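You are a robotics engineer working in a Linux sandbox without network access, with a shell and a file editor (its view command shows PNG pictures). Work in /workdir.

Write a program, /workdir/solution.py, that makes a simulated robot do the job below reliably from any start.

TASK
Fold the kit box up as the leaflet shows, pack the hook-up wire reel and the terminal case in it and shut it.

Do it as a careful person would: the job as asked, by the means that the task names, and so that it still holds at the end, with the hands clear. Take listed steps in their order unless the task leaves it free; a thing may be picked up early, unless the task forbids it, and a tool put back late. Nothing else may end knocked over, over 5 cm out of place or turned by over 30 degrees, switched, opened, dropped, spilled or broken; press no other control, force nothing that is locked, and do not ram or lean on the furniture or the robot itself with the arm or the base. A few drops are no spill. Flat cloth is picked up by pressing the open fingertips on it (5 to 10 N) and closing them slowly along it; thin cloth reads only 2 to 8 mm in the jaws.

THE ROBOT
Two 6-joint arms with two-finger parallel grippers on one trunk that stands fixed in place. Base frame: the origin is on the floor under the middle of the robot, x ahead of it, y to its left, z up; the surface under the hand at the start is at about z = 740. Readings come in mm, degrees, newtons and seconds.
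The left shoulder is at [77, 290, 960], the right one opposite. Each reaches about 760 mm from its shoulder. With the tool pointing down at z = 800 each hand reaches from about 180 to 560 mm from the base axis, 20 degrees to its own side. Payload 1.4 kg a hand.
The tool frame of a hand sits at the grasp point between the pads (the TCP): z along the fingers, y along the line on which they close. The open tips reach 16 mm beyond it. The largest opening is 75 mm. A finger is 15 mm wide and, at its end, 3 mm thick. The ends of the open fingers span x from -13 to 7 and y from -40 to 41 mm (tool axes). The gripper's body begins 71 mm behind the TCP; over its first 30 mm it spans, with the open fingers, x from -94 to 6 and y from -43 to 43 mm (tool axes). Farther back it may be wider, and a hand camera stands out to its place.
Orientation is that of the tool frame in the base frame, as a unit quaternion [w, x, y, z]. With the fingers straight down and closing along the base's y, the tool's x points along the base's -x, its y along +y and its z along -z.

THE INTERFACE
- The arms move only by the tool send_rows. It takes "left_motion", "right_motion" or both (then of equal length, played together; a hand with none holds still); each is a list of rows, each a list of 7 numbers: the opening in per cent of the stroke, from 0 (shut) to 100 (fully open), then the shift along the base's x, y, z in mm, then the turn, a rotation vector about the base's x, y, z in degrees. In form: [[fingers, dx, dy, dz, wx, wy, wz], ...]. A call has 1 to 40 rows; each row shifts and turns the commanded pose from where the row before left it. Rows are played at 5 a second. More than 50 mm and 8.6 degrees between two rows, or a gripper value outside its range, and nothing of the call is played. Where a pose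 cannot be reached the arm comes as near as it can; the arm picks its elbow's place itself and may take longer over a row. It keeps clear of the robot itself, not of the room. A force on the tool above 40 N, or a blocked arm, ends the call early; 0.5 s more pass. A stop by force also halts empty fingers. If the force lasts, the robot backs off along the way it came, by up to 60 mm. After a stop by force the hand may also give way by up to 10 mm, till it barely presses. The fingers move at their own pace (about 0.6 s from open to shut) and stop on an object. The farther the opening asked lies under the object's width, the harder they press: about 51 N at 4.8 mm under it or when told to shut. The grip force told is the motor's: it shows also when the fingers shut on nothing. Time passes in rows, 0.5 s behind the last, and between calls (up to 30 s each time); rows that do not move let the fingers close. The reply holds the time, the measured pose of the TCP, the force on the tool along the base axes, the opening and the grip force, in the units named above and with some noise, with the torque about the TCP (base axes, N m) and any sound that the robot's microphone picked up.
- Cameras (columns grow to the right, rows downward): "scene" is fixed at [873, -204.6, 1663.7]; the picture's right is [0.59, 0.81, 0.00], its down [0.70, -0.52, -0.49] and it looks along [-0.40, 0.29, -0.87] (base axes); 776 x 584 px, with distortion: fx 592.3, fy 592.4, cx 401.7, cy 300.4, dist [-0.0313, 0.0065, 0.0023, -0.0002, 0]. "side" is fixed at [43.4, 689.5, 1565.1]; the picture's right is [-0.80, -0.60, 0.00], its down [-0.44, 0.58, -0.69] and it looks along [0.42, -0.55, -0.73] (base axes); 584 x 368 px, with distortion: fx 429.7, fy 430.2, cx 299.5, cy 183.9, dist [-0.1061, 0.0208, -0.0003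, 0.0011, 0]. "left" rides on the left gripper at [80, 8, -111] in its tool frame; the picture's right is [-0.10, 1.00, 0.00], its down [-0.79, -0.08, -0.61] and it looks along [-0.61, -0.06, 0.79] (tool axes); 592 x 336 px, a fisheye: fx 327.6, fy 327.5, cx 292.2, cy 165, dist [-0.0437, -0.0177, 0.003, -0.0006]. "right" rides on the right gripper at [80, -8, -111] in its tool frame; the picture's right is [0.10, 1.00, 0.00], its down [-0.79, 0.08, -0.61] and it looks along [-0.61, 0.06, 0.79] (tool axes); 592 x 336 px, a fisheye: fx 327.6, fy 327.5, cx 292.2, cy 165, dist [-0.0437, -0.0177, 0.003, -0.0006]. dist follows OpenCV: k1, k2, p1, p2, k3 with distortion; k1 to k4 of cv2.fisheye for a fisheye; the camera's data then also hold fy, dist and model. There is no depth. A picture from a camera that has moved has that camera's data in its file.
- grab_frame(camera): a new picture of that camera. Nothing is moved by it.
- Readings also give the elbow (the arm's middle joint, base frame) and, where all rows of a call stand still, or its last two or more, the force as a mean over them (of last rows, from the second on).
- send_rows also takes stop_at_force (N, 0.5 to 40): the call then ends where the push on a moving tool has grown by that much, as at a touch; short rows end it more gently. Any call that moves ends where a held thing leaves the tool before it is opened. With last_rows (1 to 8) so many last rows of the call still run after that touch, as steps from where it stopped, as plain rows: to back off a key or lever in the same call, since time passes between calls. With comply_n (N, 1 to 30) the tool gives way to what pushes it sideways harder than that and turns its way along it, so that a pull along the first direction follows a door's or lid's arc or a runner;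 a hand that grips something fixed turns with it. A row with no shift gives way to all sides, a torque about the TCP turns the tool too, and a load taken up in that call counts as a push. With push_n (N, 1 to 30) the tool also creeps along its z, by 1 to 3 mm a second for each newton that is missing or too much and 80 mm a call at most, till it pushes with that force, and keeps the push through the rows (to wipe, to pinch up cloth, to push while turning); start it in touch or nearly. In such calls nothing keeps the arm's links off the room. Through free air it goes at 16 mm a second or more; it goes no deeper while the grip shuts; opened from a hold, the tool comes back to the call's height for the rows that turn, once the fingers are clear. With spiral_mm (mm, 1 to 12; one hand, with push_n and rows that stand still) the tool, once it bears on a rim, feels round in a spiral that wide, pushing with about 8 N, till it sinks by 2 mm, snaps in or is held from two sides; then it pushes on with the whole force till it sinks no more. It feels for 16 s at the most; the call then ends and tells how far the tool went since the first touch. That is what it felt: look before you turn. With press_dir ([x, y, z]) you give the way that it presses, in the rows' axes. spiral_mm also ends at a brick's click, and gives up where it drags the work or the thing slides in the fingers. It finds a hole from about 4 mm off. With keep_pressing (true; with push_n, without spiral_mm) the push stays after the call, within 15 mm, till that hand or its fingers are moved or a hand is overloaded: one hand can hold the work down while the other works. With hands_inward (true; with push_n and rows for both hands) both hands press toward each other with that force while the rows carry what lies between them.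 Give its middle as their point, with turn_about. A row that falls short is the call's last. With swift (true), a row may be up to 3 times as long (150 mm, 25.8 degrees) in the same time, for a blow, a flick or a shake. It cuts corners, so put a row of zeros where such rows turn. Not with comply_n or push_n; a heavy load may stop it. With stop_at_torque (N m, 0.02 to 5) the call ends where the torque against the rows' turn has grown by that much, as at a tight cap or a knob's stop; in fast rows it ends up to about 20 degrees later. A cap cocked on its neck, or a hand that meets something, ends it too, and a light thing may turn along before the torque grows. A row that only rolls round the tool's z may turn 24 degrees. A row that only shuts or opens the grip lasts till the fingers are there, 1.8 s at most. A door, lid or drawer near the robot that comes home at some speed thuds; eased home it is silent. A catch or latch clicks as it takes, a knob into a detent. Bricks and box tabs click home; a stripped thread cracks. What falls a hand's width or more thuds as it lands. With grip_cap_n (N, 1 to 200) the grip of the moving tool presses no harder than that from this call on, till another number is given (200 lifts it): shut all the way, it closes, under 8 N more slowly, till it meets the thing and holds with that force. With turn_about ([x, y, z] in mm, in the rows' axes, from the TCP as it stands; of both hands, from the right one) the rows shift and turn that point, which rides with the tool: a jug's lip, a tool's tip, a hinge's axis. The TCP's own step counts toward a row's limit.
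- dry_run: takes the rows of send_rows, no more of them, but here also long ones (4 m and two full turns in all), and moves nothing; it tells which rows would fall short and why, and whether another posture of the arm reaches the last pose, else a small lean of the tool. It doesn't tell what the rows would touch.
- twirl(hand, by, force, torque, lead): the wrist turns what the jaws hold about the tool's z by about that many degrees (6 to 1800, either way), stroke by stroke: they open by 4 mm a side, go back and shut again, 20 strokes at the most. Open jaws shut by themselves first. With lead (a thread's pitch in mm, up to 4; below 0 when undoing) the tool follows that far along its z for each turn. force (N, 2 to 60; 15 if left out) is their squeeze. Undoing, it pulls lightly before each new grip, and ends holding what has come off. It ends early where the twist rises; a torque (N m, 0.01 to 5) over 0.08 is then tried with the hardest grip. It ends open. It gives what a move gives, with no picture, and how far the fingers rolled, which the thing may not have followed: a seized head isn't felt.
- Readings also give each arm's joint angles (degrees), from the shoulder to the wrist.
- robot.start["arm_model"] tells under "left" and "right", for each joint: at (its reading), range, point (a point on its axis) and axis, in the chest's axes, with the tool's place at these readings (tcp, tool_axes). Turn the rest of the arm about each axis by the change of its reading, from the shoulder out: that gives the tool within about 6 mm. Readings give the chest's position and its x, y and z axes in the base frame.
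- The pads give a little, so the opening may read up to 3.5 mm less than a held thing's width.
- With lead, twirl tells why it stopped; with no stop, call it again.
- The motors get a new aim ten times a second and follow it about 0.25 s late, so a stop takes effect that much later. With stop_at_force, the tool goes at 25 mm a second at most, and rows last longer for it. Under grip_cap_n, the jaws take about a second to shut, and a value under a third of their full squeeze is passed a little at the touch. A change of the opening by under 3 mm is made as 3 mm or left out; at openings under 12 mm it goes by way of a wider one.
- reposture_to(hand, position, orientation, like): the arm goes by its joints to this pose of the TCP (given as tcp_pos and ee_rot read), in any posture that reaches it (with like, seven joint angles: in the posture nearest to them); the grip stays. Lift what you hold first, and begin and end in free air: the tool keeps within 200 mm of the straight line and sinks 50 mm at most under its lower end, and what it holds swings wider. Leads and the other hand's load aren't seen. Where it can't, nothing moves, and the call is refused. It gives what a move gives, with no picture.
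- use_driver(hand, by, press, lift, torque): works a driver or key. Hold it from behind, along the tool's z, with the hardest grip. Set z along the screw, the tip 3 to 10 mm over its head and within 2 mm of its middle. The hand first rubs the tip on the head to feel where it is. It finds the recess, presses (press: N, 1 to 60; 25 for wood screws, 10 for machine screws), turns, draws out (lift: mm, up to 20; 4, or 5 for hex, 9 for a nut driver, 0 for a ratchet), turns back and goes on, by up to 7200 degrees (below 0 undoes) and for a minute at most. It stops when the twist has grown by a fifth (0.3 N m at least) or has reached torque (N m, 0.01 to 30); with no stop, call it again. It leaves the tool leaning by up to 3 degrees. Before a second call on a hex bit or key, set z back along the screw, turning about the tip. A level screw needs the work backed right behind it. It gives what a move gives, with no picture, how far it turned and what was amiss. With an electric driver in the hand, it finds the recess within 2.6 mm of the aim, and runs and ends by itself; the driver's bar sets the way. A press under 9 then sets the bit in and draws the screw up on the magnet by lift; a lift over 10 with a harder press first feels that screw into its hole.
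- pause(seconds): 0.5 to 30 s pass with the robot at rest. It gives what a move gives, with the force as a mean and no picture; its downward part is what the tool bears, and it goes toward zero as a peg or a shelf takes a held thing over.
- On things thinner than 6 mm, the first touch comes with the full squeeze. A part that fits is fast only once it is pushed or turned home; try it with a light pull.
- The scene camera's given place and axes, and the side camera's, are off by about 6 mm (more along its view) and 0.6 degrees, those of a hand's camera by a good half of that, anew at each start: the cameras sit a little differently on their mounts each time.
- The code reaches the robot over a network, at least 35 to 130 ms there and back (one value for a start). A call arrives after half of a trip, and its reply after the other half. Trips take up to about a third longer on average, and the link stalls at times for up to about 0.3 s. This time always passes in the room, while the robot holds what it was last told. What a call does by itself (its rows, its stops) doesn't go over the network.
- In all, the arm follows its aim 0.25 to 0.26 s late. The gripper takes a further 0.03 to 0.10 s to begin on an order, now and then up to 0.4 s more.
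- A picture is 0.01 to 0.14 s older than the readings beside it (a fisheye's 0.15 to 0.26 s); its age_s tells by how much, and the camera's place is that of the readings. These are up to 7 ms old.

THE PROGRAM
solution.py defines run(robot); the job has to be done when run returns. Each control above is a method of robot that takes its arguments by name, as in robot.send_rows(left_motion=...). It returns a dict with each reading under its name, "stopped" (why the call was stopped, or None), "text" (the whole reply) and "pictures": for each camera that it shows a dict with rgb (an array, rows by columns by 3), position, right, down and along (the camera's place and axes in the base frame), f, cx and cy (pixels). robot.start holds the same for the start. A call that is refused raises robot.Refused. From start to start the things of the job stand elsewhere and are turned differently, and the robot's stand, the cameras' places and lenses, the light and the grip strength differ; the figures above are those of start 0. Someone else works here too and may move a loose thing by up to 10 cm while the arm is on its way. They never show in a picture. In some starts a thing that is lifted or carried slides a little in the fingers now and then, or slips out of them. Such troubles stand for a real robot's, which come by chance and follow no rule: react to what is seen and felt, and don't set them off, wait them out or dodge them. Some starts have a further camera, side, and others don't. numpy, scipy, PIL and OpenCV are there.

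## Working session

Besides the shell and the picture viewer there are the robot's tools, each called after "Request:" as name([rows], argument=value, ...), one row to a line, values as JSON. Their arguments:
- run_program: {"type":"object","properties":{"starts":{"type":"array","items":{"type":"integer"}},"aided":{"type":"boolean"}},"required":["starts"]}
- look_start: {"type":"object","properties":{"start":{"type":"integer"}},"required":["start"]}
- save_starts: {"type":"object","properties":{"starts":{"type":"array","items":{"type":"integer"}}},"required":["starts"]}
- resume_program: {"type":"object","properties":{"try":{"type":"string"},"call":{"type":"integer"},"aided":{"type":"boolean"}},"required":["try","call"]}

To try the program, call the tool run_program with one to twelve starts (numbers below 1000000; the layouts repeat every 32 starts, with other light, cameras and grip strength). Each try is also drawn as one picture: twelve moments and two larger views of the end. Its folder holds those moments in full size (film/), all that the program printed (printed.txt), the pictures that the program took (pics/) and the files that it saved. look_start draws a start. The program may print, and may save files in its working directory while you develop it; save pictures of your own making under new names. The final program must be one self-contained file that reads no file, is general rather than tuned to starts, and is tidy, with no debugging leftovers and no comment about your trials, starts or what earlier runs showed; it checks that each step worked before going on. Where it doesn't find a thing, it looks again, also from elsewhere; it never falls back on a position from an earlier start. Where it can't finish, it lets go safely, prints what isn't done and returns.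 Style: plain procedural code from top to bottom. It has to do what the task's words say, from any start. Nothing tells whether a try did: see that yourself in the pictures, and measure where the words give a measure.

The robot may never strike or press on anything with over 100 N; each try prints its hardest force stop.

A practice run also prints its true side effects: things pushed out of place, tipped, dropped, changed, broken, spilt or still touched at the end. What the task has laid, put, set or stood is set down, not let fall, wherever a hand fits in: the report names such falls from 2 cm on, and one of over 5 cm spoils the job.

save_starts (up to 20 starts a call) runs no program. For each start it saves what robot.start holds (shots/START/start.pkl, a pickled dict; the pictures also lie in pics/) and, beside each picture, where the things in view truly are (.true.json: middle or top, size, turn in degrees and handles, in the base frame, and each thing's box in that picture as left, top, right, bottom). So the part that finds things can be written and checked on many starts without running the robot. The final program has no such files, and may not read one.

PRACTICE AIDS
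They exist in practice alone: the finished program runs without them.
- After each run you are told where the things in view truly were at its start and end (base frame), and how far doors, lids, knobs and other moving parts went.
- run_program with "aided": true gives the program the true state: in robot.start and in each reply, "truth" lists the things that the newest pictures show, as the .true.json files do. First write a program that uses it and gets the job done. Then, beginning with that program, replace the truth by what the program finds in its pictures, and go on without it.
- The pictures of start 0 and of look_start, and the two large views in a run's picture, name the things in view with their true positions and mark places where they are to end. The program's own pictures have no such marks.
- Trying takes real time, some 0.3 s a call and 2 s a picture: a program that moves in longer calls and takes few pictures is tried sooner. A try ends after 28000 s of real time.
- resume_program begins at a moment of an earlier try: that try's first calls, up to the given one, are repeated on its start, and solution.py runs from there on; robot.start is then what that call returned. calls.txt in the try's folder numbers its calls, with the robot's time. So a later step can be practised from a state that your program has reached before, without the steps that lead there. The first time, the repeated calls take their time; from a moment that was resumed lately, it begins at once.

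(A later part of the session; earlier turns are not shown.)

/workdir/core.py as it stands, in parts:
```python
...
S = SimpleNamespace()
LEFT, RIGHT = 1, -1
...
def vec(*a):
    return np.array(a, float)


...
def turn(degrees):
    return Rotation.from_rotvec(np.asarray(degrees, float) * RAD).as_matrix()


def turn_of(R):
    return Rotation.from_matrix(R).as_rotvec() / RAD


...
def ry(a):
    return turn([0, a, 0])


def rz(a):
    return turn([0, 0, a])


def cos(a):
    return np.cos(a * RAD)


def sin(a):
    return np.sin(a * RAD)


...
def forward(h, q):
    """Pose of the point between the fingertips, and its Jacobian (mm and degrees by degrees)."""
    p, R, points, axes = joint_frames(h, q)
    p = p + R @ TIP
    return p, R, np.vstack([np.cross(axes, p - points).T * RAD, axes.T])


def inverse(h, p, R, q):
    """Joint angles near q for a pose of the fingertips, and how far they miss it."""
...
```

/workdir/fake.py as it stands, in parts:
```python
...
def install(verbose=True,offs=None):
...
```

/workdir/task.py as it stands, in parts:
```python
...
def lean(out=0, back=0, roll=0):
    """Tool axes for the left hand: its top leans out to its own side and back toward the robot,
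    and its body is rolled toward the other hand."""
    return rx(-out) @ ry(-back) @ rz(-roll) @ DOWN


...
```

```bash
cd /workdir && cat exp.py; cat dev.py; cat solution.py; cat last.sh
```

```text
import task
from task import *
from dev import show, truth, say, keep, D
def off(h):
    q=read_joints(h); qc=inverse(h,*S.arm[h].sent,q)[0]; p,R=read_pose(h)
    say('      dq',qc-q,'dp',np.linalg.norm(S.arm[h].sent[0]-S.arm[h].sent[1]@TIP-p+R@TIP).round(),'dR',np.linalg.norm(turn_of(S.arm[h].sent[1]@R.T)).round(1))
def st(h,tag,*w,cam='scene',**k):
    task.move({h:list(w)},rest=1,**k); task.probe(tag)

def tip_tray(h, end, angle, back):
    out = 90 - fold(part(h, "side"))
    R = ry(-back) @ lean(out=out)
    grip, crease = vec(42 * end, 81.5 + 14 * sin(out), 14), vec(66.6 * end, 81.5, 1.5)
    def tipped(a, width=0, force=0, torque=0, height=0):
        Q = ry(a * end)
        lever, F = Q @ (grip - crease), vec(0, 0, -force)
        return way(crease + lever + [0, height * sin(out), height], Q @ R, width, F, torque=np.cross(-lever / 1000, F) + [0, end * torque, 0], side=h)
    task.move({h: [tipped(0, 26, height=110), tipped(0, 26, height=50)]}, spin=8, rest=1)
    task.move({h: [tipped(0, 26)]}, speed=10)
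    task.move({h: [tipped(0)]}, rest=4)
    task.probe('pinched')
    st(h,'10',tipped(0,0,10), tipped(10,0,10,.3),spin=4)
    for a in range(25,angle+1,20):
        st(h,str(a),tipped(a-7,0,10,.3), tipped(a,0,10,.3),spin=4)
    st(h,'back',*[tipped(a,0,3) for a in np.linspace(angle,0,7)],spin=5)
    st(h,'open',tipped(0),tipped(0,26),tipped(0,26),tipped(0,26,height=10),tipped(0,26,height=110))
def tip_front():
    task.move({LEFT:[park(LEFT)]})
    tip_tray(RIGHT,-1,45,-12)

def shift_tray(h, to):
    out = 90 - fold(part(h, "side"))
    R = lean(out=out, back=10)
    def at(width, height=0):
        return way(vec(0, 81.5 + (20 + height) * sin(out), 20 + height), R, width, side=h)
    task.move({h: [at(26, 100), at(26, 50)]}, spin=8)
    task.move({h: [at(26)]}, speed=10)
    task.move({h: [at(0)]}, rest=4)
    w=[at(0,3)]; S.x[BOX]=to
    task.move({h: w+[at(0,3),at(0)]}, speed=6,rest=1)
    task.move({h: [at(26),at(26),at(26,10),at(26,100)]},rest=1)
    doubt_box(2,1); task.look(h)
def shift(): shift_tray(RIGHT,vec(452,0,0))

def on_inner(wall, top, inner, r):
    a = np.cumsum([wall, top, inner])
    normal = vec(sin(a[2]), 0, cos(a[2]))
    return vec(-66.6 - cos(a) @ [48, 6.9, r], 22, 1.5 + sin(a) @ [48, 6.9, r]) - 1.5 * normal, normal

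def roll():
    h = LEFT
    start = fold("front wall")
    def tip(wall, top, inner, force, width=52, gap=0):
        slope = wall + top + inner
        tilt = np.interp(slope, [20, 60, 170, 240], [14, 22, 18, 3])
        point, normal = on_inner(wall, top, inner, 30)
        if slope < 85:
            point = on_inner(wall, top, inner, 44.5)[0] + 14.5 * vec(sin(tilt - 17), 0, -cos(tilt - 17))
        radial = vec(-normal[2], 0, normal[0])
        back = np.interp(slope, [160, 200], [3, 0])
        return way(point - [back + gap, 0, -2 * (slope > 130)], ry(-tilt) @ ACROSS, width,
                   force * (normal - radial * np.interp(slope, [20, 65], [1.1, 0])), finger=1, side=h)
    p, *rest = tip(start, 0, 0, 0, 14, gap=8)
    task.move({h: [way(vec(-120, 60, 120), ACROSS, 14, side=h)]}, spin=8)
    press_base(-h, force=20)
    task.move({h: [(p + [0, 0, 60], *rest), (p, *rest)]}, speed=15)
    for stage in ([(start, 0, 0, 0, 14), (start+10, 4, 4, 1.3, 14), (45, 8, 8, 2.3, 14), (60, 8, 8, 2.3, 14), (75, 8, 8, 2.4, 14), (88, 8, 8, 2.7, 26)], [(90, 15, 10, 4.2, 38), (90, 35, 12, 4.2)], [(90, 55, 12, 4.2), (90, 75, 12, 4.2)],
                  [(90, 92, 14, 4.5)], [(90, 93, 30, 4.5, 48)], [(90, 93, 50, 4.5, 40)]):
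        task.move({h: [tip(*a) for a in stage]}, speed=5, rest=1)
        task.probe(str(stage[-1]))
    lift_off(-h)
    task.move({-h: [park(-h)]})
def lock():
    h = LEFT
    def jaws(width, z=14, mid=None, down=0):
        return way(vec(-68.5 + width / 2 if mid is None else mid, 10, z), lean(roll=90), width, (0, 0, -down), side=h)
    task.move({h: [jaws(38, 24, down=2), jaws(36, 14, down=2)]}, speed=4, spin=4, rest=1); task.probe("deep")
    task.move({h: [jaws(24, down=2), jaws(16, down=2), jaws(0, mid=-63)]}, speed=2, rest=4)
    task.probe("squeezed")
    task.move({h: [jaws(0, mid=-63)]}, rest=4, grip_cap_n=18)
    task.probe("capped")
    for d in (10,20,30):
        task.move({h: [jaws(0, mid=-63, down=d)]}, rest=3)
        task.probe(f"down{d}")
    task.move({h: [jaws(0, 10, mid=-63)]}, rest=2, grip_cap_n=200)
    task.move({h: [jaws(30, 10, mid=-63)]}, rest=2)
    task.move({h: [jaws(30, 110, mid=-63)]}, rest=1)
    task.probe("free")

def click():
    h = LEFT
    def tip(z, down=0):
        return way(vec(-61, 0, z), DOWN, 0, (0, 0, -down), side=h)
    task.move({h: [tip(110), tip(65)]}, spin=8)
    task.move({h: [tip(53)]}, speed=4)
    for d in (10,18,26,33):
        task.move({h: [tip(52, d)]}, rest=2); show('',h); truth('left')
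    task.move({h: [tip(52), tip(110)]}, rest=1); truth('left')

def tip_back(h=RIGHT, end=1, angle=48, back=43):
    task.move({LEFT:[park(LEFT)]})
    R = ry(-back) @ DOWN
    grip, crease = vec(42 * end, 81.5, 18), vec(66.6 * end, 81.5, 1.5)
    def tipped(a, width=0, force=0, torque=0, height=0):
        Q = ry(a * end)
        lever, F = Q @ (grip - crease), vec(0, 0, -force)
        return way(crease + lever + [0, 0, height], Q @ R, width, F, torque=np.cross(-lever / 1000, F) + [0, end * torque, 0], side=h)
    task.move({h: [tipped(0, 26, height=110), tipped(0, 26, height=50)]}, spin=8, rest=1)
    task.move({h: [tipped(0, 26)]}, speed=10)
    task.move({h: [tipped(0)]}, rest=4)
    task.probe('pinched')
    st(h,'10',tipped(0,0,10), tipped(10,0,10,.3),spin=4)
    st(h,'up',*[tipped(a,0,10,.3) for a in np.linspace(10,angle,7)[1:]],spin=4)
    for t in (0,4,8,16,30,60):
        for k in range(int(np.ceil(t/30))): S.robot.pause(seconds=min(t,30))
        st(h,f'held {t}',*[tipped(a,0,3) for a in np.linspace(angle,0,7)],spin=8)
        if t<60: st(h,'up',*[tipped(a,0,10,.3) for a in np.linspace(0,angle,7)[1:]],spin=8)
    st(h,'open',tipped(0),tipped(0,26),tipped(0,26),tipped(0,26,height=10),tipped(0,26,height=110))
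def near():
    task.move({LEFT:[park(LEFT)]})
    shift_tray(RIGHT,vec(345,0,0))

def turned():
    o, B = box_frame()
    return o, B @ rz(180)
def carry(h, at, to, height=30):
    start = S.x[BOX].copy()
    pivot = lambda p: p[:2] + (rz(p[2]) @ vec(100, 0, 0))[:2]
    a, b = pivot(start), pivot(to)
    path = [at(0, height)]
    for t in np.linspace(0, 1, 2 + int(abs(to[2] - start[2]) / 15))[1:]:
        yaw = start[2] + (to[2] - start[2]) * t
        S.x[BOX] = *(a + (b - a) * t - (rz(yaw) @ vec(100, 0, 0))[:2]), yaw
        path.append(at(0, height))
    task.move({h: path + [at(0, 6)]}, speed=15)
    task.move({h: [at(0)]}, speed=4, rest=1)
def turn_round():
    for h, frame, u, back, to in ((RIGHT, box_frame, 42, 35, vec(350, -100, 90)), (LEFT, turned, -42, 25, vec(560, 0, 180))):
        def at(width, height=0):
            return way(vec(u, 81.5, 18 + height), lean(back=back), width, side=h, frame=frame())
        task.move({-h: [park(-h)]}, speed=35, spin=8)
        task.move({h: [at(26, 110), at(26, 50)]}, spin=8)
        task.move({h: [at(26)]}, speed=10)
        task.move({h: [at(0)]}, rest=4)
        carry(h, at, to)
        task.move({h: [at(26), at(26), at(26, 10), at(26, 110)]}, rest=1)
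        doubt_box(3, 2); task.look(h, WIDE); task.probe('turned')

def hold_at(h, frame, spot, back, force=20, side=None):
    R = lean(out=28, back=back)
    spot = vec(*spot, 3 + corner_drop(R))
    task.move({h: [way(spot + [0, 0, 100], R, 0, side=h, frame=frame), way(spot + [0, 0, 10], R, 0, side=h, frame=frame)]}, spin=8)
    task.move({h: [way(spot, R, 0, side=h, frame=frame), way(spot, R, 0, (0, 0, -force), side=h, frame=frame)]}, speed=5)
def wings():
    for h in (LEFT, RIGHT):
        o, B = box_frame()
        task.move({h: [way(vec(190, 140, 130), lean(out=8, back=18), 40, side=h)]}, spin=8)
        hold_at(-h, (o, B), (190, 16), 20)
        w = SimpleNamespace(name=part(h, "lid wing"), length=40, torque=0.145, tilt=25, stance=lean(back=18), finger=1, frame=(o + B @ vec(191, 77 * h, 1.5), B))
        prise(h, w)
        bend(h, w, 70); task.look(h, WIDE)
        bend(h, w, 168, hold=7)
        task.move({h: [raised(h, 60)]}); task.probe('wing')
        lift_off(-h)
def turn90():
    h = RIGHT
    def at(width, height=0):
        return way(vec(42, 81.5, 20 + height), lean(back=25), width, side=h)
    task.move({-h: [park(-h)]}, speed=35, spin=8)
    task.move({h: [at(26, 110), at(26, 50)]}, spin=8)
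    task.move({h: [at(26)]}, speed=10)
    task.move({h: [at(0)]}, rest=4)
    carry(h, at, vec(350, -130, 90))
    task.move({h: [at(26), at(26), at(26, 10), at(26, 110)]}, rest=1)
    doubt_box(3, 2); task.look(h, WIDE); task.probe('turned')
def lidflap():
    h = LEFT
    o, B = box_frame(); W = B @ rz(-90)
    task.move({h: [way(vec(0, 290, 130), lean(out=8), 40, frame=(o, W))]}, spin=8)
    hold_at(-h, (o, W), (-10, -170), 5)
    w = SimpleNamespace(name="lid flap", length=40, torque=0.15, tilt=25, stance=DOWN, finger=1, frame=(o + B @ vec(237.6, 0, 1.5), W))
    prise(h, w)
    bend(h, w, 70); task.look(h, WIDE)
    bend(h, w, 168, hold=8)
    task.move({h: [raised(h, 60)]}); task.probe('flap')
    lift_off(-h)
"""dev harness: logging, checkpoints, truth"""
import pickle,os,sys,time,traceback,copy
import numpy as np, cv2
import core
from core import *
np.set_printoptions(precision=1,suppress=True,linewidth=250)
D=SimpleNamespace(n=0,truth={},tn={},cams=[],t0=time.time())
def say(*a):
    with open('out.txt','a') as f: print(*a,file=f)
class Proxy:
    def __init__(s,r): s.r=r; s.start=r.start; s.Refused=r.Refused
    def __getattr__(s,k):
        f=getattr(s.r,k)
        def g(**kw):
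            r=f(**kw); D.n+=1
            for t in r.get('truth',[]) if k=='grab_frame' else []: D.truth[t['name']]=t; D.tn[t['name']]=D.n
            if k!='grab_frame':
                extra=[l[:260] for l in r['text'].split('\n') if not l.startswith(('time','left_','right_','chest','left joints','right joints','stops so far'))]
                if extra: say(f'[{D.n}] !!',extra)
                if 'out of reach' in r['text'] and D.strict: raise RuntimeError('short')
            return r
        return g
def short(p): return ''.join(w[0] for w in p.split())
def tangles(since=0):
    return {n[8:]:t['now'] for n,t in D.truth.items() if 'now' in t and D.tn[n]>=since}
def tbox():
    b=D.truth['kit box']; return np.array([*b['centre'][:2],b['yaw']+90])
def truth(*cams,tag=''):
    n0=D.n+1
    for c in cams or ('scene',): keep(core.picture(c),tag)
    b=D.truth.get('kit box',{})
    T={short(k):v for k,v in sorted(tangles(n0).items())}; T['box']=(*b.get('centre'),b.get('yaw',0)+90,b.get('tilt'))
    say(f'      T',' '.join(f'{k}={v}' for k,v in T.items() if np.abs(np.subtract(v,D.said.get(k,0))).max()>0.7)); D.said.update({k:v for k,v in T.items() if np.abs(np.subtract(v,D.said.get(k,0))).max()>0.7})
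def keep(cam,tag):
    c={k:v for k,v in cam.items() if k not in('soft','rgb')}
    D.cams.append(dict(n=D.n,tag=tag,cam=c,x=S.x.copy(),P=S.P.copy(),slack={h:a.slack.copy() for h,a in S.arm.items()},ang=tangles(D.n),truth={k:v for k,v in D.truth.items() if D.tn[k]==D.n},reply={k:v for k,v in S.reply.items() if k not in('pictures','truth','text','arm_model')}))
def show(tag,*hs):
    o=f'[{D.n}] {tag}'; c,B=box_frame()
    for h in hs:
        p,R=true_pose(h,read_joints(h))
        o+=f' {NAME[h][0]}: tip{B.T@(p-c)} lag{lag(h)} F{B.T@np.array(S.reply[NAME[h]+"_contact_force"])} w{width_of(h)}'
    say(o)
def use_truth(box=False):
    for p,a in tangles().items(): expect(p,a,0.5)
    if box:
        for i,v in enumerate(tbox()): believe(30+i,v,0.7)
def checkpoint(name):
    st={k:v for k,v in vars(S).items() if k not in('robot','reply')}
    st['reply']={k:v for k,v in S.reply.items() if k not in('pictures','truth')}
    pickle.dump((D.n,st,D.truth,D.tn),open(f'ck_{name}.pkl','wb')); say(f'== checkpoint {name} call {D.n} t={S.reply["time"]} cpu={time.process_time():.0f}')
def run_steps(robot,steps,resume=None,stop=None):
    robot=Proxy(robot); names=[f.__name__ for f in steps]; first=0
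    if resume:
        run,name=resume[:2]; D.n,st,D.truth,D.tn=pickle.load(open(f'/workdir/runs/{run}/ck_{name}.pkl','rb')); vars(S).update(st); S.robot=robot
        first=names.index(resume[2]) if len(resume)>2 else names.index(name)+1
    else:
        set_up(robot)
        for t in robot.start.get('truth',[]): D.truth[t['name']]=t; D.tn[t['name']]=0
    try:
        for f in steps[first:]:
            f(); checkpoint(f.__name__)
            if f.__name__==stop: break
    except Exception: say(traceback.format_exc()[-900:])
    pickle.dump((D.cams,S.arm),open('cams.pkl','wb'))
def draw(cam,eye,axes,angles,s=2):
    im=cv2.resize(cam['rgb'][...,::-1],None,fx=s,fy=s,interpolation=cv2.INTER_CUBIC)
    for p in edges_in_view(cam,eye,axes,angles).px: cv2.circle(im,tuple(np.int32((p+.5)*s*16-8)),18,(0,0,255),-1,shift=4)
    return im
def hook(task):
    """logs every look; with D.fix the true crease angles replace the seen ones"""
    def lk(h,*a,**kw):
        x0,P0=S.x.copy(),S.P.copy(); cam=core.look(h,*a,**kw); keep(cam,'look'); D.cams[-1].update(x0=x0,P0=P0)
        T=tangles(D.n); sd=np.sqrt(np.diag(S.P))[FOLD]
        o=' '.join(f'{short(p)}={fold(p):.0f}~{sd[k]:.0f}/{T.get(p,"?")}' for k,p in enumerate(PARTS) if sd[k]>0.6 or abs(fold(p)-T.get(p,fold(p)))>1 or np.sqrt(np.diag(P0))[FOLD][k]>2)
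        say(f'[{D.n}]   look {NAME[h][0]} {len(cam["matched"])}/{len(cam["expected"])} box',S.x[BOX],'err',S.x[BOX]-tbox() if D.tn.get('kit box')==D.n else '',o)
        if D.fix:
            for p,a in T.items():
                if abs(fold(p)-a)>1: expect(p,a,0.5)
        return cam
    def probe(tag): show(tag,*[h for h in NAME if S.arm[h].wrench[2]>-13 and true_pose(h,S.arm[h].q)[0][2]<920]); truth('scene',tag=tag)
    task.look=lk; task.probe=probe; task.note=lambda t,*h: show('  '+t,*h)
D.fix=True; D.strict=True; D.said={}
import sys; sys.path.insert(0,'/workdir')
from dev import *
import task, exp
hook(task)
def fixb(): truth('scene'); use_truth(True)
def run(robot):
    run_steps(robot,[fixb,exp.wings,exp.turn90,exp.lidflap],resume=('034_start0','near','fixb'))
#!/bin/bash
d=/workdir/runs/$(ls /workdir/runs | tail -1); echo $d; python3 -c "
import sys,re
t=open('$d/out.txt').read().replace('\n      T',' T'); t=re.sub(r'\[ +','[',t); t=re.sub(r' +',' ',t)
print('\n'.join(l[:${1:-250}] for l in t.split('\n')))"
```

Request:
resume_program(try="034_start0", call=239, aided=true)

```text
start 0: the program ran to its end; ended at 490 s after 64 calls; force stops 0; side effects: kb left side is still touched; picture: runs/036_start0/film.png
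truly, at the start (base frame, mm): kit box middle [400.0, -46.0, 741.0], turned -103.0 degrees; hook-up wire reel middle [387.0, -248.0, 749.0], turned -128.0 degrees; kit box inside top [401.0, -46.0, 743.0], turned -103.0 degrees; terminal case middle [378.0, 189.0, 749.0], turned -97.0 degrees; kit box right front ear middle [287.0, -129.0, 741.0], turned to -0.0 degrees (shut 90.0, open 0.0); kit box left front ear middle [333.0, 77.0, 741.0], turned to -0.0 degrees (shut 90.0, open 0.0); kit box right side middle [377.0, -149.0, 741.0], turned to -0.0 degrees (shut 90.0, open 0.0); kit box front wall middle [311.0, -26.0, 741.0], turned to -0.0 degrees (shut 90.0, open 0.0); kit box wall top middle [284.0, -20.0, 741.0], turned to -0.0 degrees (shut 90.0, open 0.0); kit box inner wall middle [258.0, -14.0, 741.0], turned to 0.0 degrees (shut 90.0, open 0.0); kit box left side middle [423.0, 57.0, 741.0], turned to -0.0 degrees (shut 90.0, open 0.0); kit box right back ear middle [465.0, -169.0, 741.0], turned to 0.0 degrees (shut 90.0, open 0.0); kit box back wall middle [488.0, -66.0, 741.0], turned to -0.0 degrees (shut 90.0, open 0.0); kit box left back ear middle [511.0, 37.0, 741.0], turned to 0.0 degrees (shut 90.0, open 0.0); kit box right lid wing middle [554.0, -178.0, 741.0], turned to 0.0 degrees (shut 90.0, open 0.0); kit box lid middle [572.0, -84.0, 741.0], turned to -0.0 degrees (shut 90.0, open 0.0)
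truly, at the end (base frame, mm): kit box middle [353.0, -58.0, 741.0], turned -87.0 degrees; hook-up wire reel middle [387.0, -248.0, 749.0], turned -128.0 degrees; kit box inside top [355.0, -58.0, 743.0], turned -87.0 degrees; terminal case middle [379.0, 183.0, 749.0], turned -99.0 degrees; kit box left side middle [348.0, 24.0, 766.0], turned to 89.6 degrees (shut 90.0, open 0.0); kit box left front ear middle [286.0, -9.0, 766.0], turned to 89.6 degrees (shut 90.0, open 0.0); kit box left back ear middle [416.0, 1.0, 766.0], turned to 83.6 degrees (shut 90.0, open 0.0); kit box inner wall middle [293.0, -61.0, 766.0], turned to 88.9 degrees (shut 90.0, open 0.0); kit box front wall middle [286.0, -62.0, 766.0], turned to 89.4 degrees (shut 90.0, open 0.0); kit box wall top middle [289.0, -62.0, 790.0], turned to 90.3 degrees (shut 90.0, open 0.0); kit box back wall middle [443.0, -53.0, 741.0], turned to 0.0 degrees (shut 90.0, open 0.0); kit box left lid wing middle [526.0, 47.0, 742.0], turned to 0.3 degrees (shut 90.0, open 0.0); kit box right back ear middle [436.0, -114.0, 766.0], turned to 51.5 degrees (shut 90.0, open 0.0); kit box right side middle [358.0, -140.0, 766.0], turned to 89.2 degrees (shut 90.0, open 0.0); kit box lid middle [529.0, -48.0, 742.0], turned to -0.0 degrees (shut 90.0, open 0.0); kit box lid flap middle [610.0, -43.0, 742.0], turned to 0.3 degrees (shut 90.0, open 0.0)
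truly, parts that move: kit box right front ear turns from 90 (shut) to 0 (open) degrees: -0 at the start, -0 to 89.6 on the way, 89.6 at the end; kit box left front ear turns from 90 (shut) to 0 (open) degrees: -0 at the start, -0 to 89.6 on the way, 89.6 at the end; kit box right side turns from 90 (shut) to 0 (open) degrees: -0 at the start, -0 to 89.2 on the way, 89.2 at the end; kit box front wall turns from 90 (shut) to 0 (open) degrees: -0 at the start, -0 to 89.4 on the way, 89.4 at the end; kit box wall top turns from 90 (shut) to 0 (open) degrees: -0 at the start, -0 to 90.4 on the way, 90.3 at the end; kit box inner wall turns from 90 (shut) to 0 (open) degrees: 0 at the start, 0 to 88.9 on the way, 88.9 at the end; kit box left side turns from 90 (shut) to 0 (open) degrees: -0 at the start, -0 to 89.6 on the way, 89.6 at the end; kit box right back ear turns from 90 (shut) to 0 (open) degrees: 0 at the start, 0 to 84.7 on the way, 51.5 at the end
```

```bash
cd /workdir && ./last.sh
```

```text
/workdir/runs/036_start0
 T fw=89.4 iw=88.8 lbe=83.7 ls=89.2 rbe=84.7 rfe=89.6 rs=89.2 wt=90.4 box=(346.0, 2.0, 742.0, 0.0, 0)
== checkpoint fixb call 240 t=374.1 cpu=0
[243] !! ['stopped in row 7 (right hand): the arm was blocked (hand on something outside); the commanded pose is now the measured one']
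[245] look l 71/101 box [346. 1.6 0. ] err [0. -0.4 0. ] 
[246] prised l: tip[188.5 15. 39. ] lag[-2.6 -76.8 12.5] F[-2.6 1.4 -0.6] w39.4 r: tip[194.7 -16.9 7.6] lag[3.2 -6.2 1. ] F[0.7 -0.5 2.1] w0.0 T box=(346.0, -14.0, 742.0, -4.0, 0)
[250] look l 16/115 box [346.1 1.7 0. ] err [0.1 15.7 4. ] llw=12~6/0.0
[252] swing 70 force 3.0 trail -16.3 l: tip[196.1 61.3 51.7] lag[5.2 -16.4 2.6] F[0.2 -0. -0.7] w36.3
[252] over l: tip[196.1 61.3 51.7] lag[5.2 -16.4 2.6] F[0.2 -0. -0.7] w36.3 r: tip[194.5 -16.7 7.4] lag[3.1 -6.1 0.9] F[-0.4 -1.5 2.1] w0.0 T 
[255] look l 24/98 box [346.1 1.7 -0. ] err [0.1 15.7 4. ] llw=40~1/0.0
[257] swing 100 force 3.0 trail -15.3 l: tip[190.5 40.8 47.1] lag[-0.4 -14.7 -4.7] F[-2. 0.5 -0.3] w36.3
[259] over l: tip[184.4 32.3 12.5] lag[-6.5 12.8 -6.9] F[-5.4 5.7 13.2] w36.3 r: tip[194.5 -16.3 7.4] lag[3. -5.8 0.9] F[1.5 0.1 1. ] w0.0 T 
[262] wing l: tip[194.2 75.9 102. ] lag[3.3 2.9 -10.3] F[-1.4 0.3 -1.1] w36.3 r: tip[194.3 -16.2 7.6] lag[2.9 -5.8 1. ] F[0.7 -0.6 2.7] w0.0 T 
[267] !! ['stopped in row 7 (left hand): the arm was blocked (hand on something outside); the commanded pose is now the measured one']
[269] look r 8/108 box [346.2 1.7 -0. ] err [0.2 15.7 4. ] llw=101~5/0.3
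[270] prised l: tip[194.2 15.7 6.7] lag[0.7 0.5 0.2] F[-1.2 0.7 2.7] w0.0 r: tip[174.1 -14.6 26.9] lag[-16.8 76.9 0.4] F[0.8 -0.1 0.2] w40.0 T box=(347.0, -13.0, 742.0, -4.0, 0)
[274] look r 2/119 box [346.2 1.7 -0. ] err [-1.8 21.7 5. ] rlw=12~6/-0.0
[276] swing 70 force 3.0 trail -11.7 r: tip[181.6 -61.5 39.9] lag[-9.3 15.8 -9.2] F[-1.6 -1.3 -0.8] w33.8
[276] over l: tip[194. 14.8 6.7] lag[0.6 -0.3 0.2] F[-1.6 0.7 2.7] w0.0 r: tip[181.6 -61.5 39.9] lag[-9.3 15.8 -9.2] F[-1.6 -1.3 -0.8] w33.8 T box=(348.0, -20.0, 742.0, -4.0, 0)
[279] look r 9/117 box [346.2 1.7 -0. ] err [-1.8 21.7 4. ] rlw=33~5/0.0
[281] swing 100 force 3.0 trail -16.3 r: tip[176. -41.6 33.9] lag[-14.9 13.4 -17.9] F[-1.5 -0.9 -0.1] w33.8
[283] over l: tip[194.1 14.9 6.6] lag[0.6 -0.2 0.1] F[-1.9 -0.1 0.6] w0.0 r: tip[171.9 -36. 12.4] lag[-18.9 -17. -7. ] F[-4.6 -7.6 18.6] w34.1 T 
[286] wing l: tip[194. 14.8 6.7] lag[0.5 -0.3 0.2] F[-1. -0.1 3.6] w0.0 r: tip[179.3 -77.9 89.5] lag[-11.6 -5.4 -22.8] F[-0.6 0.6 -2. ] w33.8 T 
== checkpoint wings call 288 t=455.9 cpu=1
[296] look r 23/177 box [350.5 -129.7 88.8] err [-2.5 -73.7 85.8] rbe=85~0/51.4 rlw=101~5/0.2
[296] turned r: tip[39.6 -71.4 110.9] lag[-3.7 8.7 -19.1] F[0.2 -0.3 -0.6] w26.0 T rbe=51.4 box=(353.0, -56.0, 741.0, 3.0, 0)
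== checkpoint turn90 call 297 t=474.4 cpu=1
[301] !! ['stopped in row 1 (right hand): the arm was blocked (hand on something outside); the commanded pose is now the measured one']
[302] look l 2/278 box [350.9 -129.7 88.8] err [-2.1 -73.7 85.8] 
[303] !! ['left hand out of reach, approached as far as the arm can: row 31 (row 31: the arm would meet the other arm; short by 8.0 mm and 1.0 degrees)']
), pad(0, 1, -2.5), pad(0, push, -2), pad(7, push, need / 3), pad(14, push, need / 1.5), pad(21, push, need),
 ~~~~^^^^^^^^^^^^^^^^^^^^^^^^^^^^^^^^^^^^^^^^^^^^^^^^^^^^^^^^^^^^^^^^^^^^^^^^^^^^^^^^^^^^^^^^^^^^^^^^^^^^^^^^^^^^^^^^^^^^^^^^^^^^^^^^^^^^^^^^
 pad(27, push, need), pad(33, 0.9 * push, 0.8 * need)]}, speed=5)
 ^^^^^^^^^^^^^^^^^^^^^^^^^^^^^^^^^^^^^^^^^^^^^^^^^^^^^^^^^^^^^^^^
 File "/workdir/core.py", line 316, in move
 S.reply = S.robot.send_rows(**{NAME[h] + "_motion": r[first:first + 40] for h, r in rows.items()}, **options)
 ~~~~~~~~~~~~~~~~~^^^^^^^^^^^^^^^^^^^^^^^^^^^^^^^^^^^^^^^^^^^^^^^^^^^^^^^^^^^^^^^^^^^^^^^^^^^^^^^^^^
 File "/workdir/dev.py", line 20, in g
 if 'out of reach' in r['text'] and D.strict: raise RuntimeError('short')
 ^^^^^^^^^^^^^^^^^^^^^^^^^^^
RuntimeError: short
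```

```bash
cd /workdir
cat fk.py; cat fake.py; python3 -c "
import pickle,numpy as np
s=pickle.load(open('shots/0/start.pkl','rb'))
m=s['arm_model']['left']
for k in m: print(k,np.round(m[k],2).tolist())
"
```

```text
"""python3 fk.py state name... : offline check of functions in exp.py"""
import sys,fake,task,exp,os
from core import *
fake.install('all' if os.environ.get('V') else True); fake.preset(fake.STATE.get(sys.argv[1],{}))
exp.truth=exp.show=lambda *a,**k:None; exp.move=task.move; exp.look=task.look; exp.read_joints=task.read_joints
task.move({h:[task.park(h)] for h in NAME})
exec(os.environ.get('X',''),vars(exp))
for n in sys.argv[2:]: (getattr(exp,n))()
"""offline check of reach and clearance: python3 fake.py first_step [last_step]"""
import sys,pickle,traceback,os
import core,task,clear
from core import *
np.set_printoptions(precision=0,suppress=True,linewidth=200)
class Fake:
    start=pickle.load(open('/workdir/shots/0/start.pkl','rb'))
    def send_rows(s,**kw): return s.start
    pause=send_rows
LOG=[]; CM={}
def install(verbose=True,offs=None):
    set_up(Fake()); S.x[BOX]=task.BENCH
    if offs is not None: S.x[:30]=offs
    core.read_joints=task.read_joints=lambda h: S.arm[h].q
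    task.look=lambda *a,**k: None; task.find_fingertips=lambda c: True
    for h in NAME: CM[h]=S.arm[h].q
    rows0,move0=core.rows_to,core.move
    def rows(h,*a):
        r=rows0(h,*a); CM[h]=inverse(h,*S.arm[h].sent,S.arm[h].q)[0]; LOG.append((h,dict(CM),{k:(S.arm[k].q.copy(),S.arm[k].width) for k in NAME})); return r
    def move(paths,**kw):
        LOG.clear(); fr=sys._getframe(1); r=move0(paths,**kw); g=(999,); lim=(999,); low=(999,); box=(999,); plat=(999,)
        o,B=box_frame(); Rs,ts=panel_frames(S.x[FOLD])
        for h,cm,tr in LOG[::-2]:
            C={k:clear.cloud(k,cm[k],tr[k][1]) for k in NAME}; g=min(g,clear.gap(C[1],C[-1]))
            c=C[h]; d=np.hypot(np.maximum(c[:,0]-150,0),np.maximum(c[:,2]-850,0))-c[:,3]+20*(c[:,4]>=2); plat=min(plat,(round(d.min()),clear.PART[int(c[d.argmin(),4])]))
            m=np.minimum(cm[h]-S.arm[h].range[:,0],S.arm[h].range[:,1]-cm[h]); lim=min(lim,(round(m.min()),NAME[h][0],int(m.argmin())+1))
            T=clear.cloud(h,tr[h][0],tr[h][1]); T=T[T[:,4]>0]; z=T[:,2]-T[:,3]-TABLE; low=min(low,(round(z.min()),clear.PART[int(T[z.argmin(),4])]))
            X=(T[:,:3]-o)@B
            for k,H in enumerate(HULLS):
                L=(X-ts[k])@Rs[k]; d=np.hypot(np.maximum((L[:,:2]@H[:,:2].T-H[:,2]).max(1),0),L[:,2])-T[:,3]-1.5
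                box=min(box,(round(d.min()),clear.PART[int(T[d.argmin(),4])],PARTS[k]))
        if verbose=='all' or g[0]<45 or lim[0]<15 or low[0]<25 or box[0]<10 or plat[0]<50: print(f'{fr.f_code.co_name}:{fr.f_lineno} gap',g,'lim',lim,'low',low,'box',box,'plat',plat)
        return r
    core.rows_to=rows; task.move=move
STATE={'fold_ears':{'side':84},'raise_front':{'side':84,'ear':72},'raise_back':{'side':90,'front ear':90,'back ear':85,'front wall':90,'wall top':90,'inner wall':90}}
def preset(d):
    for k,a in d.items():
        for p in PARTS:
            if p==k or (p.endswith(k) and k in('side','ear','front ear','back ear','wing')): expect(p,a,1)
if __name__=='__main__':
    install('all' if os.environ.get('V') else True); preset(STATE.get(sys.argv[1],{}))
    task.move({h:[task.park(h)] for h in NAME})
    exec(os.environ.get('X',''),vars(task))
    for n in sys.argv[1:]: getattr(task,n)()
at [30.98, 15.55, 0.0, 92.92, 71.05, 89.52, 30.73]
range [[-148.0, 173.0], [-88.0, 118.0], [0.0, 0.0], [2.0, 175.0], [-88.0, 88.0], [2.0, 178.0], [-118.0, 118.0]]
point [[60.0, 300.0, -40.9], [77.1, 289.7, 0.0], [77.1, 289.7, 0.0], [137.8, 253.3, 254.3], [353.3, 123.9, 233.6], [387.7, 103.2, 160.0], [354.0, 123.2, 124.3]]
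axis [[0.0, 0.0, -1.0], [0.51, 0.86, 0.0], [0.0, 0.0, 0.0], [0.51, 0.86, 0.0], [0.51, 0.86, 0.0], [0.86, -0.51, 0.01], [-0.0, 0.01, 1.0]]Traceback (most recent call last):
  File "<string>", line 5, in <module>
    for k in m: print(k,np.round(m[k],2).tolist())
                        ~~~~~~~~^^^^^^^^
    return _wrapfunc(a, 'round', decimals=decimals, out=out)
    return _wrapit(obj, method, *args, **kwds)
    result = getattr(arr, method)(*args, **kwds)
numpy._core._exceptions._UFuncOutputCastingError: Cannot cast ufunc 'multiply' output from dtype('float64') to dtype('bool') with casting rule 'same_kind'
```

```bash
cd /workdir && cat > m1.py <<'E'
import fake,task,clear
from task import *
fake.install()
h=LEFT; arm=S.arm[h]; q0=arm.q.copy()
def sol(p,R):
    p0,R0,_=forward(h,q0); q=q0
    for t in np.linspace(0,1,8)[1:]:
        q,m=inverse(h,p0+(p-p0)*t,turn(turn_of(R@R0.T)*t)@R0,q)
    mm=np.minimum(q-arm.range[:,0],arm.range[:,1]-q)
    return '  --  ' if m>2 else f'{mm.min():3.0f}j{mm.argmin()+1} '
for X in (350,):
  for (b,l,f) in ((22,0,0),(35,0,0),(50,0,0),(70,0,0),(90,0,0),(50,0,50),(50,0,100),(70,0,100),(85,0,100),(85,30,0),(85,60,0)):
    a=np.cumsum([b,l,f]); L=[48,123,22]
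    o=''
    for be in (0,15,30,45,60,70,80,90):
        p=vec(X+66.6+cos(a)@L,45,741.5+sin(a)@L)
        o+=sol(p,ry(90-a[2])@lean(out=be,roll=90))
    print(X,(b,l,f),p,o)
print('wing pinch: slope, twist')
for X in (350,):
  for (b,l) in ((22,0),(50,0),(50,30),(90,0)):
   for tw in (0,50,100):
    a=np.cumsum([b,l]); L=[48,85]
    o=''
    for be in (0,15,30,45,60,70,80,90):
        Q=ry(90-a[1])
        p=vec(X+66.6+cos(a)@L,77,741.5+sin(a)@L)+Q@rz(tw)@vec(0,25,0)
        o+=sol(p,Q@rz(tw)@lean(out=be,roll=90))
    print(X,(b,l),tw,p,o)
E
python3 m1.py; cat clear.py
```

```text
350 (22, 0, 0) [596.  45. 814.]   --    --    --    --    --    --    --    5j5 
350 (35, 0, 0) [575.  45. 852.]   --    --    --    --    --    --    --    6j5 
350 (50, 0, 0) [541.  45. 889.]   --    --    --    --    --    --    6j5   6j5 
350 (70, 0, 0) [483.  45. 923.]   --    --    --    --   20j4  17j5  10j5   7j5 
350 (90, 0, 0) [417.  45. 934.]  -2j4  16j4  30j4  44j4  33j5  23j5  14j5  10j5 
350 (50, 0, 50) [523.  45. 894.]   --   22j4  38j4  49j5  34j5  23j5  14j5   7j5 
350 (50, 0, 100) [507.  45. 883.]  50j5  49j6  45j6  41j4  36j4  32j5  20j5   8j5 
350 (70, 0, 100) [453.  45. 906.]  31j4  19j4  10j4   5j4   3j4   4j4   5j4   3j4 
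350 (85, 0, 100) [410.  45. 910.] -15j4 -20j4 -26j4 -28j4 -26j4 -21j4 -15j4 -25j4 
350 (85, 30, 0) [360.  45. 921.]  39j4  55j4  52j3  42j3  34j3  30j3  21j5   4j4 
350 (85, 60, 0) [302.  45. 872.]  37j5  29j3  15j3   6j3   1j3  -3j4 -15j4 -31j4 
wing pinch: slope, twist
350 (22, 0) 0 [540. 102. 791.]   --    --    --    --    --    --    --   -0j5 
350 (22, 0) 50 [533.  93. 809.]   --    --    --    --    --   15j4  47j4  53j5 
350 (22, 0) 100 [531.  73. 814.]   --    --    --    --    --    --    --   32j4 
350 (50, 0) 0 [502. 102. 843.]   --    --    --    --    --    --    1j4  -0j5 
350 (50, 0) 50 [487.  93. 856.]   --    --    --   21j4  52j4  58j5  58j5  48j3 
350 (50, 0) 100 [483.  73. 859.]   --    --    --   -0j4  30j4  46j4  57j5  50j5 
350 (50, 30) 0 [462. 102. 862.]  -7j4   9j4  21j4  30j4  28j5  18j5   8j5   0j5 
350 (50, 30) 50 [443.  93. 865.]   --   24j4  49j4  62j3  44j3  34j3  26j3   3j4 
350 (50, 30) 100 [438.  73. 866.] -11j4  19j4  38j4  57j4  49j5  41j5  34j5  28j5 
350 (90, 0) 0 [417. 102. 874.]  20j4  31j4  41j4  45j5  29j5  19j5   9j5   1j5 
350 (90, 0) 50 [397.  93. 874.]  19j4  42j4  60j3  42j3  26j3  17j3   6j4 -25j4 
350 (90, 0) 100 [392.  73. 874.]  20j4  36j4  52j4  52j5  38j5  30j5  22j5  -6j4 
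from core import *
from scipy.spatial import cKDTree
def grid(x,y,z,s=8):
    g=[np.linspace(a,b,max(2,int((b-a)/s)+1)) for a,b in (x,y,z)]; P=np.stack(np.meshgrid(*g),-1).reshape(-1,3)
    on=np.any([np.isclose(P[:,i],a)|np.isclose(P[:,i],b) for i,(a,b) in enumerate((x,y,z))],0); return P[on]
def finger(w):
    P=[]
    for d in np.arange(0,88,4.):
        lo=max(-94,-5.5-0.76*d); th=3+0.28*d
        for x in np.linspace(lo,6,max(2,int((6-lo)/6))):
            t=3+(th-3)*min(1,(x-lo)/25)
            for sg in (1,-1): P+=[(x,sg*w/2,16-d),(x,sg*min(w/2+t,max(43,w/2+12)),16-d)]
    return np.array(P)
BODY=grid((-94,6),(-43,43),(-101,-71))
def cloud(h,q,w,pose=None):
    t,R,P,A=joint_frames(h,q)
    L=[(finger(w),0,0),(BODY,0,1),(np.array([(-44,0,z) for z in (-115,-130,-150)]),33,2),(np.array([(80,8*h,-111)])+np.outer([0,8],[.61,0,-.79]),20,3),(np.linspace((0,0,-140),(80,8*h,-125),10),6,4)]
    out=[np.c_[X@R.T+t,np.full(len(X),r),np.full(len(X),k)] for X,r,k in L]
    for a,b,r,k in ((P[5],P[4],36,5),(P[4],P[3],38,6),(P[3],P[2],36,7)):
        X=np.linspace(a,b,8 if k<7 else 20); out.append(np.c_[X,np.full(len(X),r),np.full(len(X),k)])
    for i,k in ((3,6),(4,5)):
        X=P[i]+np.outer([-15,15],A[i]); out.append(np.c_[X,np.full(2,36),np.full(2,k)])
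    return np.vstack(out)
PART=['finger','body','motor','cam','stick','w5','w4','fore']
def gap(A,B):
    best=(1e9,)
    for k in np.unique(B[:,4]):
        b=B[B[:,4]==k]; d,_=cKDTree(b[:,:3]).query(A[:,:3]); d=d-A[:,3]-b[0,3]; i=d.argmin()
        best=min(best,(round(d[i]),PART[int(A[i,4])],PART[int(k)]))
    return best
if __name__=='__main__':
    import pickle,re,collections
    G=collections.defaultdict(list)
    for run,n in (('014',37),('015',15)):
        out,S.arm=pickle.load(open(f'runs/{run}_start0/dry.pkl','rb'))
        for P,t in out:
            if 'other arm' not in t: continue
            k=int(re.search(r'row (\d+)',t).group(1)); C={}
            for h in NAME:
                (a,b,e),w=P[h]; C[h]=cloud(h,inverse(h,b[0]+(e[0]-b[0])*(k-2.4)/n,b[1],S.arm[h].q)[0],w)
            g=gap(C[1],C[-1]); G[tuple(sorted(g[1:]))].append(g[0])
    for k,v in sorted(G.items()): print(k,len(v),np.percentile(v,[0,25,50,75,100]))
```

```bash
cd /workdir && cat > m1.py <<'E'
import fake,task,clear
from task import *
fake.install()
h=LEFT; arm=S.arm[h]; q0=arm.q.copy()
def sol(p,R):
    p0,R0,_=forward(h,q0); q=q0
    for t in np.linspace(0,1,8)[1:]:
        q,m=inverse(h,p0+(p-p0)*t,turn(turn_of(R@R0.T)*t)@R0,q)
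    mm=np.minimum(q-arm.range[:,0],arm.range[:,1]-q)
    return '  --  ' if m>2 else f'{mm.min():3.0f}j{mm.argmin()+1} '
XS=(370,390,410,430,450,470)
def H(X,b): return vec(X+66.6+48*cos(b),0,741.5+48*sin(b))
def wing(X,b,s,tw,be):
    Q=ry(90-s); return sol(H(X,b)+Q@(vec(0,77,0)+rz(tw)@vec(0,28,82)),Q@rz(tw)@lean(out=be,roll=90))
def flap(X,b,s,f,be):
    Q=ry(90-s); return sol(H(X,b)+Q@(vec(0,35,123)+ry(-f)@vec(0,0,14)),Q@ry(-f)@lean(out=be,roll=90))
print(XS)
for a in ((51,90,0,25),(51,100,0,25),(70,110,0,25),(90,90,0,25),(90,110,0,25),(90,110,95,25),(90,140,95,25),(90,150,95,25),(90,90,0,45),(90,90,0,60),(70,70,0,65),(90,150,0,45),(90,160,0,45),(90,160,0,60),(20,20,30,120),(45,45,20,85),(65,65,10,65)):
    print('wing',a,''.join(wing(X,*a) for X in XS))
for a in ((90,90,0,35),(90,90,0,50),(90,100,0,35),(90,110,0,35),(90,90,90,35),(90,90,90,50),(90,90,90,65),(80,80,90,50),(70,70,90,50),(70,70,100,50)):
    print('flap',a,''.join(flap(X,*a) for X in XS))
E
python3 m1.py
```

```text
(370, 390, 410, 430, 450, 470)
wing (51, 90, 0, 25)  34j4  30j4  26j4  21j4  13j4   --  
wing (51, 100, 0, 25)  52j4  49j4  47j4  44j4  40j4  36j4 
wing (70, 110, 0, 25)  55j6  53j6  52j6  51j6  50j6  49j6 
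wing (90, 90, 0, 25)  36j4  33j4  30j4  26j4  21j4  15j4 
wing (90, 110, 0, 25)  54j3  54j6  53j6  52j6  51j6  50j6 
wing (90, 110, 95, 25)  48j3  52j3  55j3  59j3  61j5  62j5 
wing (90, 140, 95, 25)  22j3  24j3  24j4  24j4  24j4  25j4 
wing (90, 150, 95, 25) -12j4 -12j4 -11j4  -9j4  -7j4  -4j4 
wing (90, 90, 0, 45)  45j5  45j5  41j4  38j4  34j4  29j4 
wing (90, 90, 0, 60)  29j5  29j5  29j5  29j5  29j5  29j5 
wing (70, 70, 0, 65)  21j4  15j4   8j4   --    --    --  
wing (90, 150, 0, 45)  -0j4   5j4   9j4  14j4  17j4  21j4 
wing (90, 160, 0, 45) -34j4 -26j4 -20j4 -14j4  -8j4  -3j4 
wing (90, 160, 0, 60) -34j4 -26j4 -19j4 -13j4  -7j4  -2j4 
wing (20, 20, 30, 120)  29j4  33j4  37j4  41j4  44j5  44j5 
wing (45, 45, 20, 85)  21j5  21j5  21j5  20j5  20j5  20j5 
wing (65, 65, 10, 65)  25j5  25j5  25j5  24j4   8j4   --  
flap (90, 90, 0, 35)  34j4  30j4  27j4  22j4  15j4   --  
flap (90, 90, 0, 50)  43j5  42j5  42j4  38j4  33j4  27j4 
flap (90, 100, 0, 35)  51j4  49j4  47j4  44j4  41j4  37j4 
flap (90, 110, 0, 35)  60j3  62j6  60j6  59j6  58j6  56j6 
flap (90, 90, 90, 35) -13j4 -10j4  -7j4  -4j4  -1j4   2j4 
flap (90, 90, 90, 50) -15j4 -12j4  -8j4  -5j4  -2j4   1j4 
flap (90, 90, 90, 65) -13j4  -9j4  -6j4  -2j4   1j4   5j4 
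flap (80, 80, 90, 50)   6j4   9j4  12j4  15j4  17j4  20j4 
flap (70, 70, 90, 50)  26j4  28j4  30j4  33j4  36j4  36j6 
flap (70, 70, 100, 50)   8j4  11j4  14j4  17j4  20j4  23j4 
```

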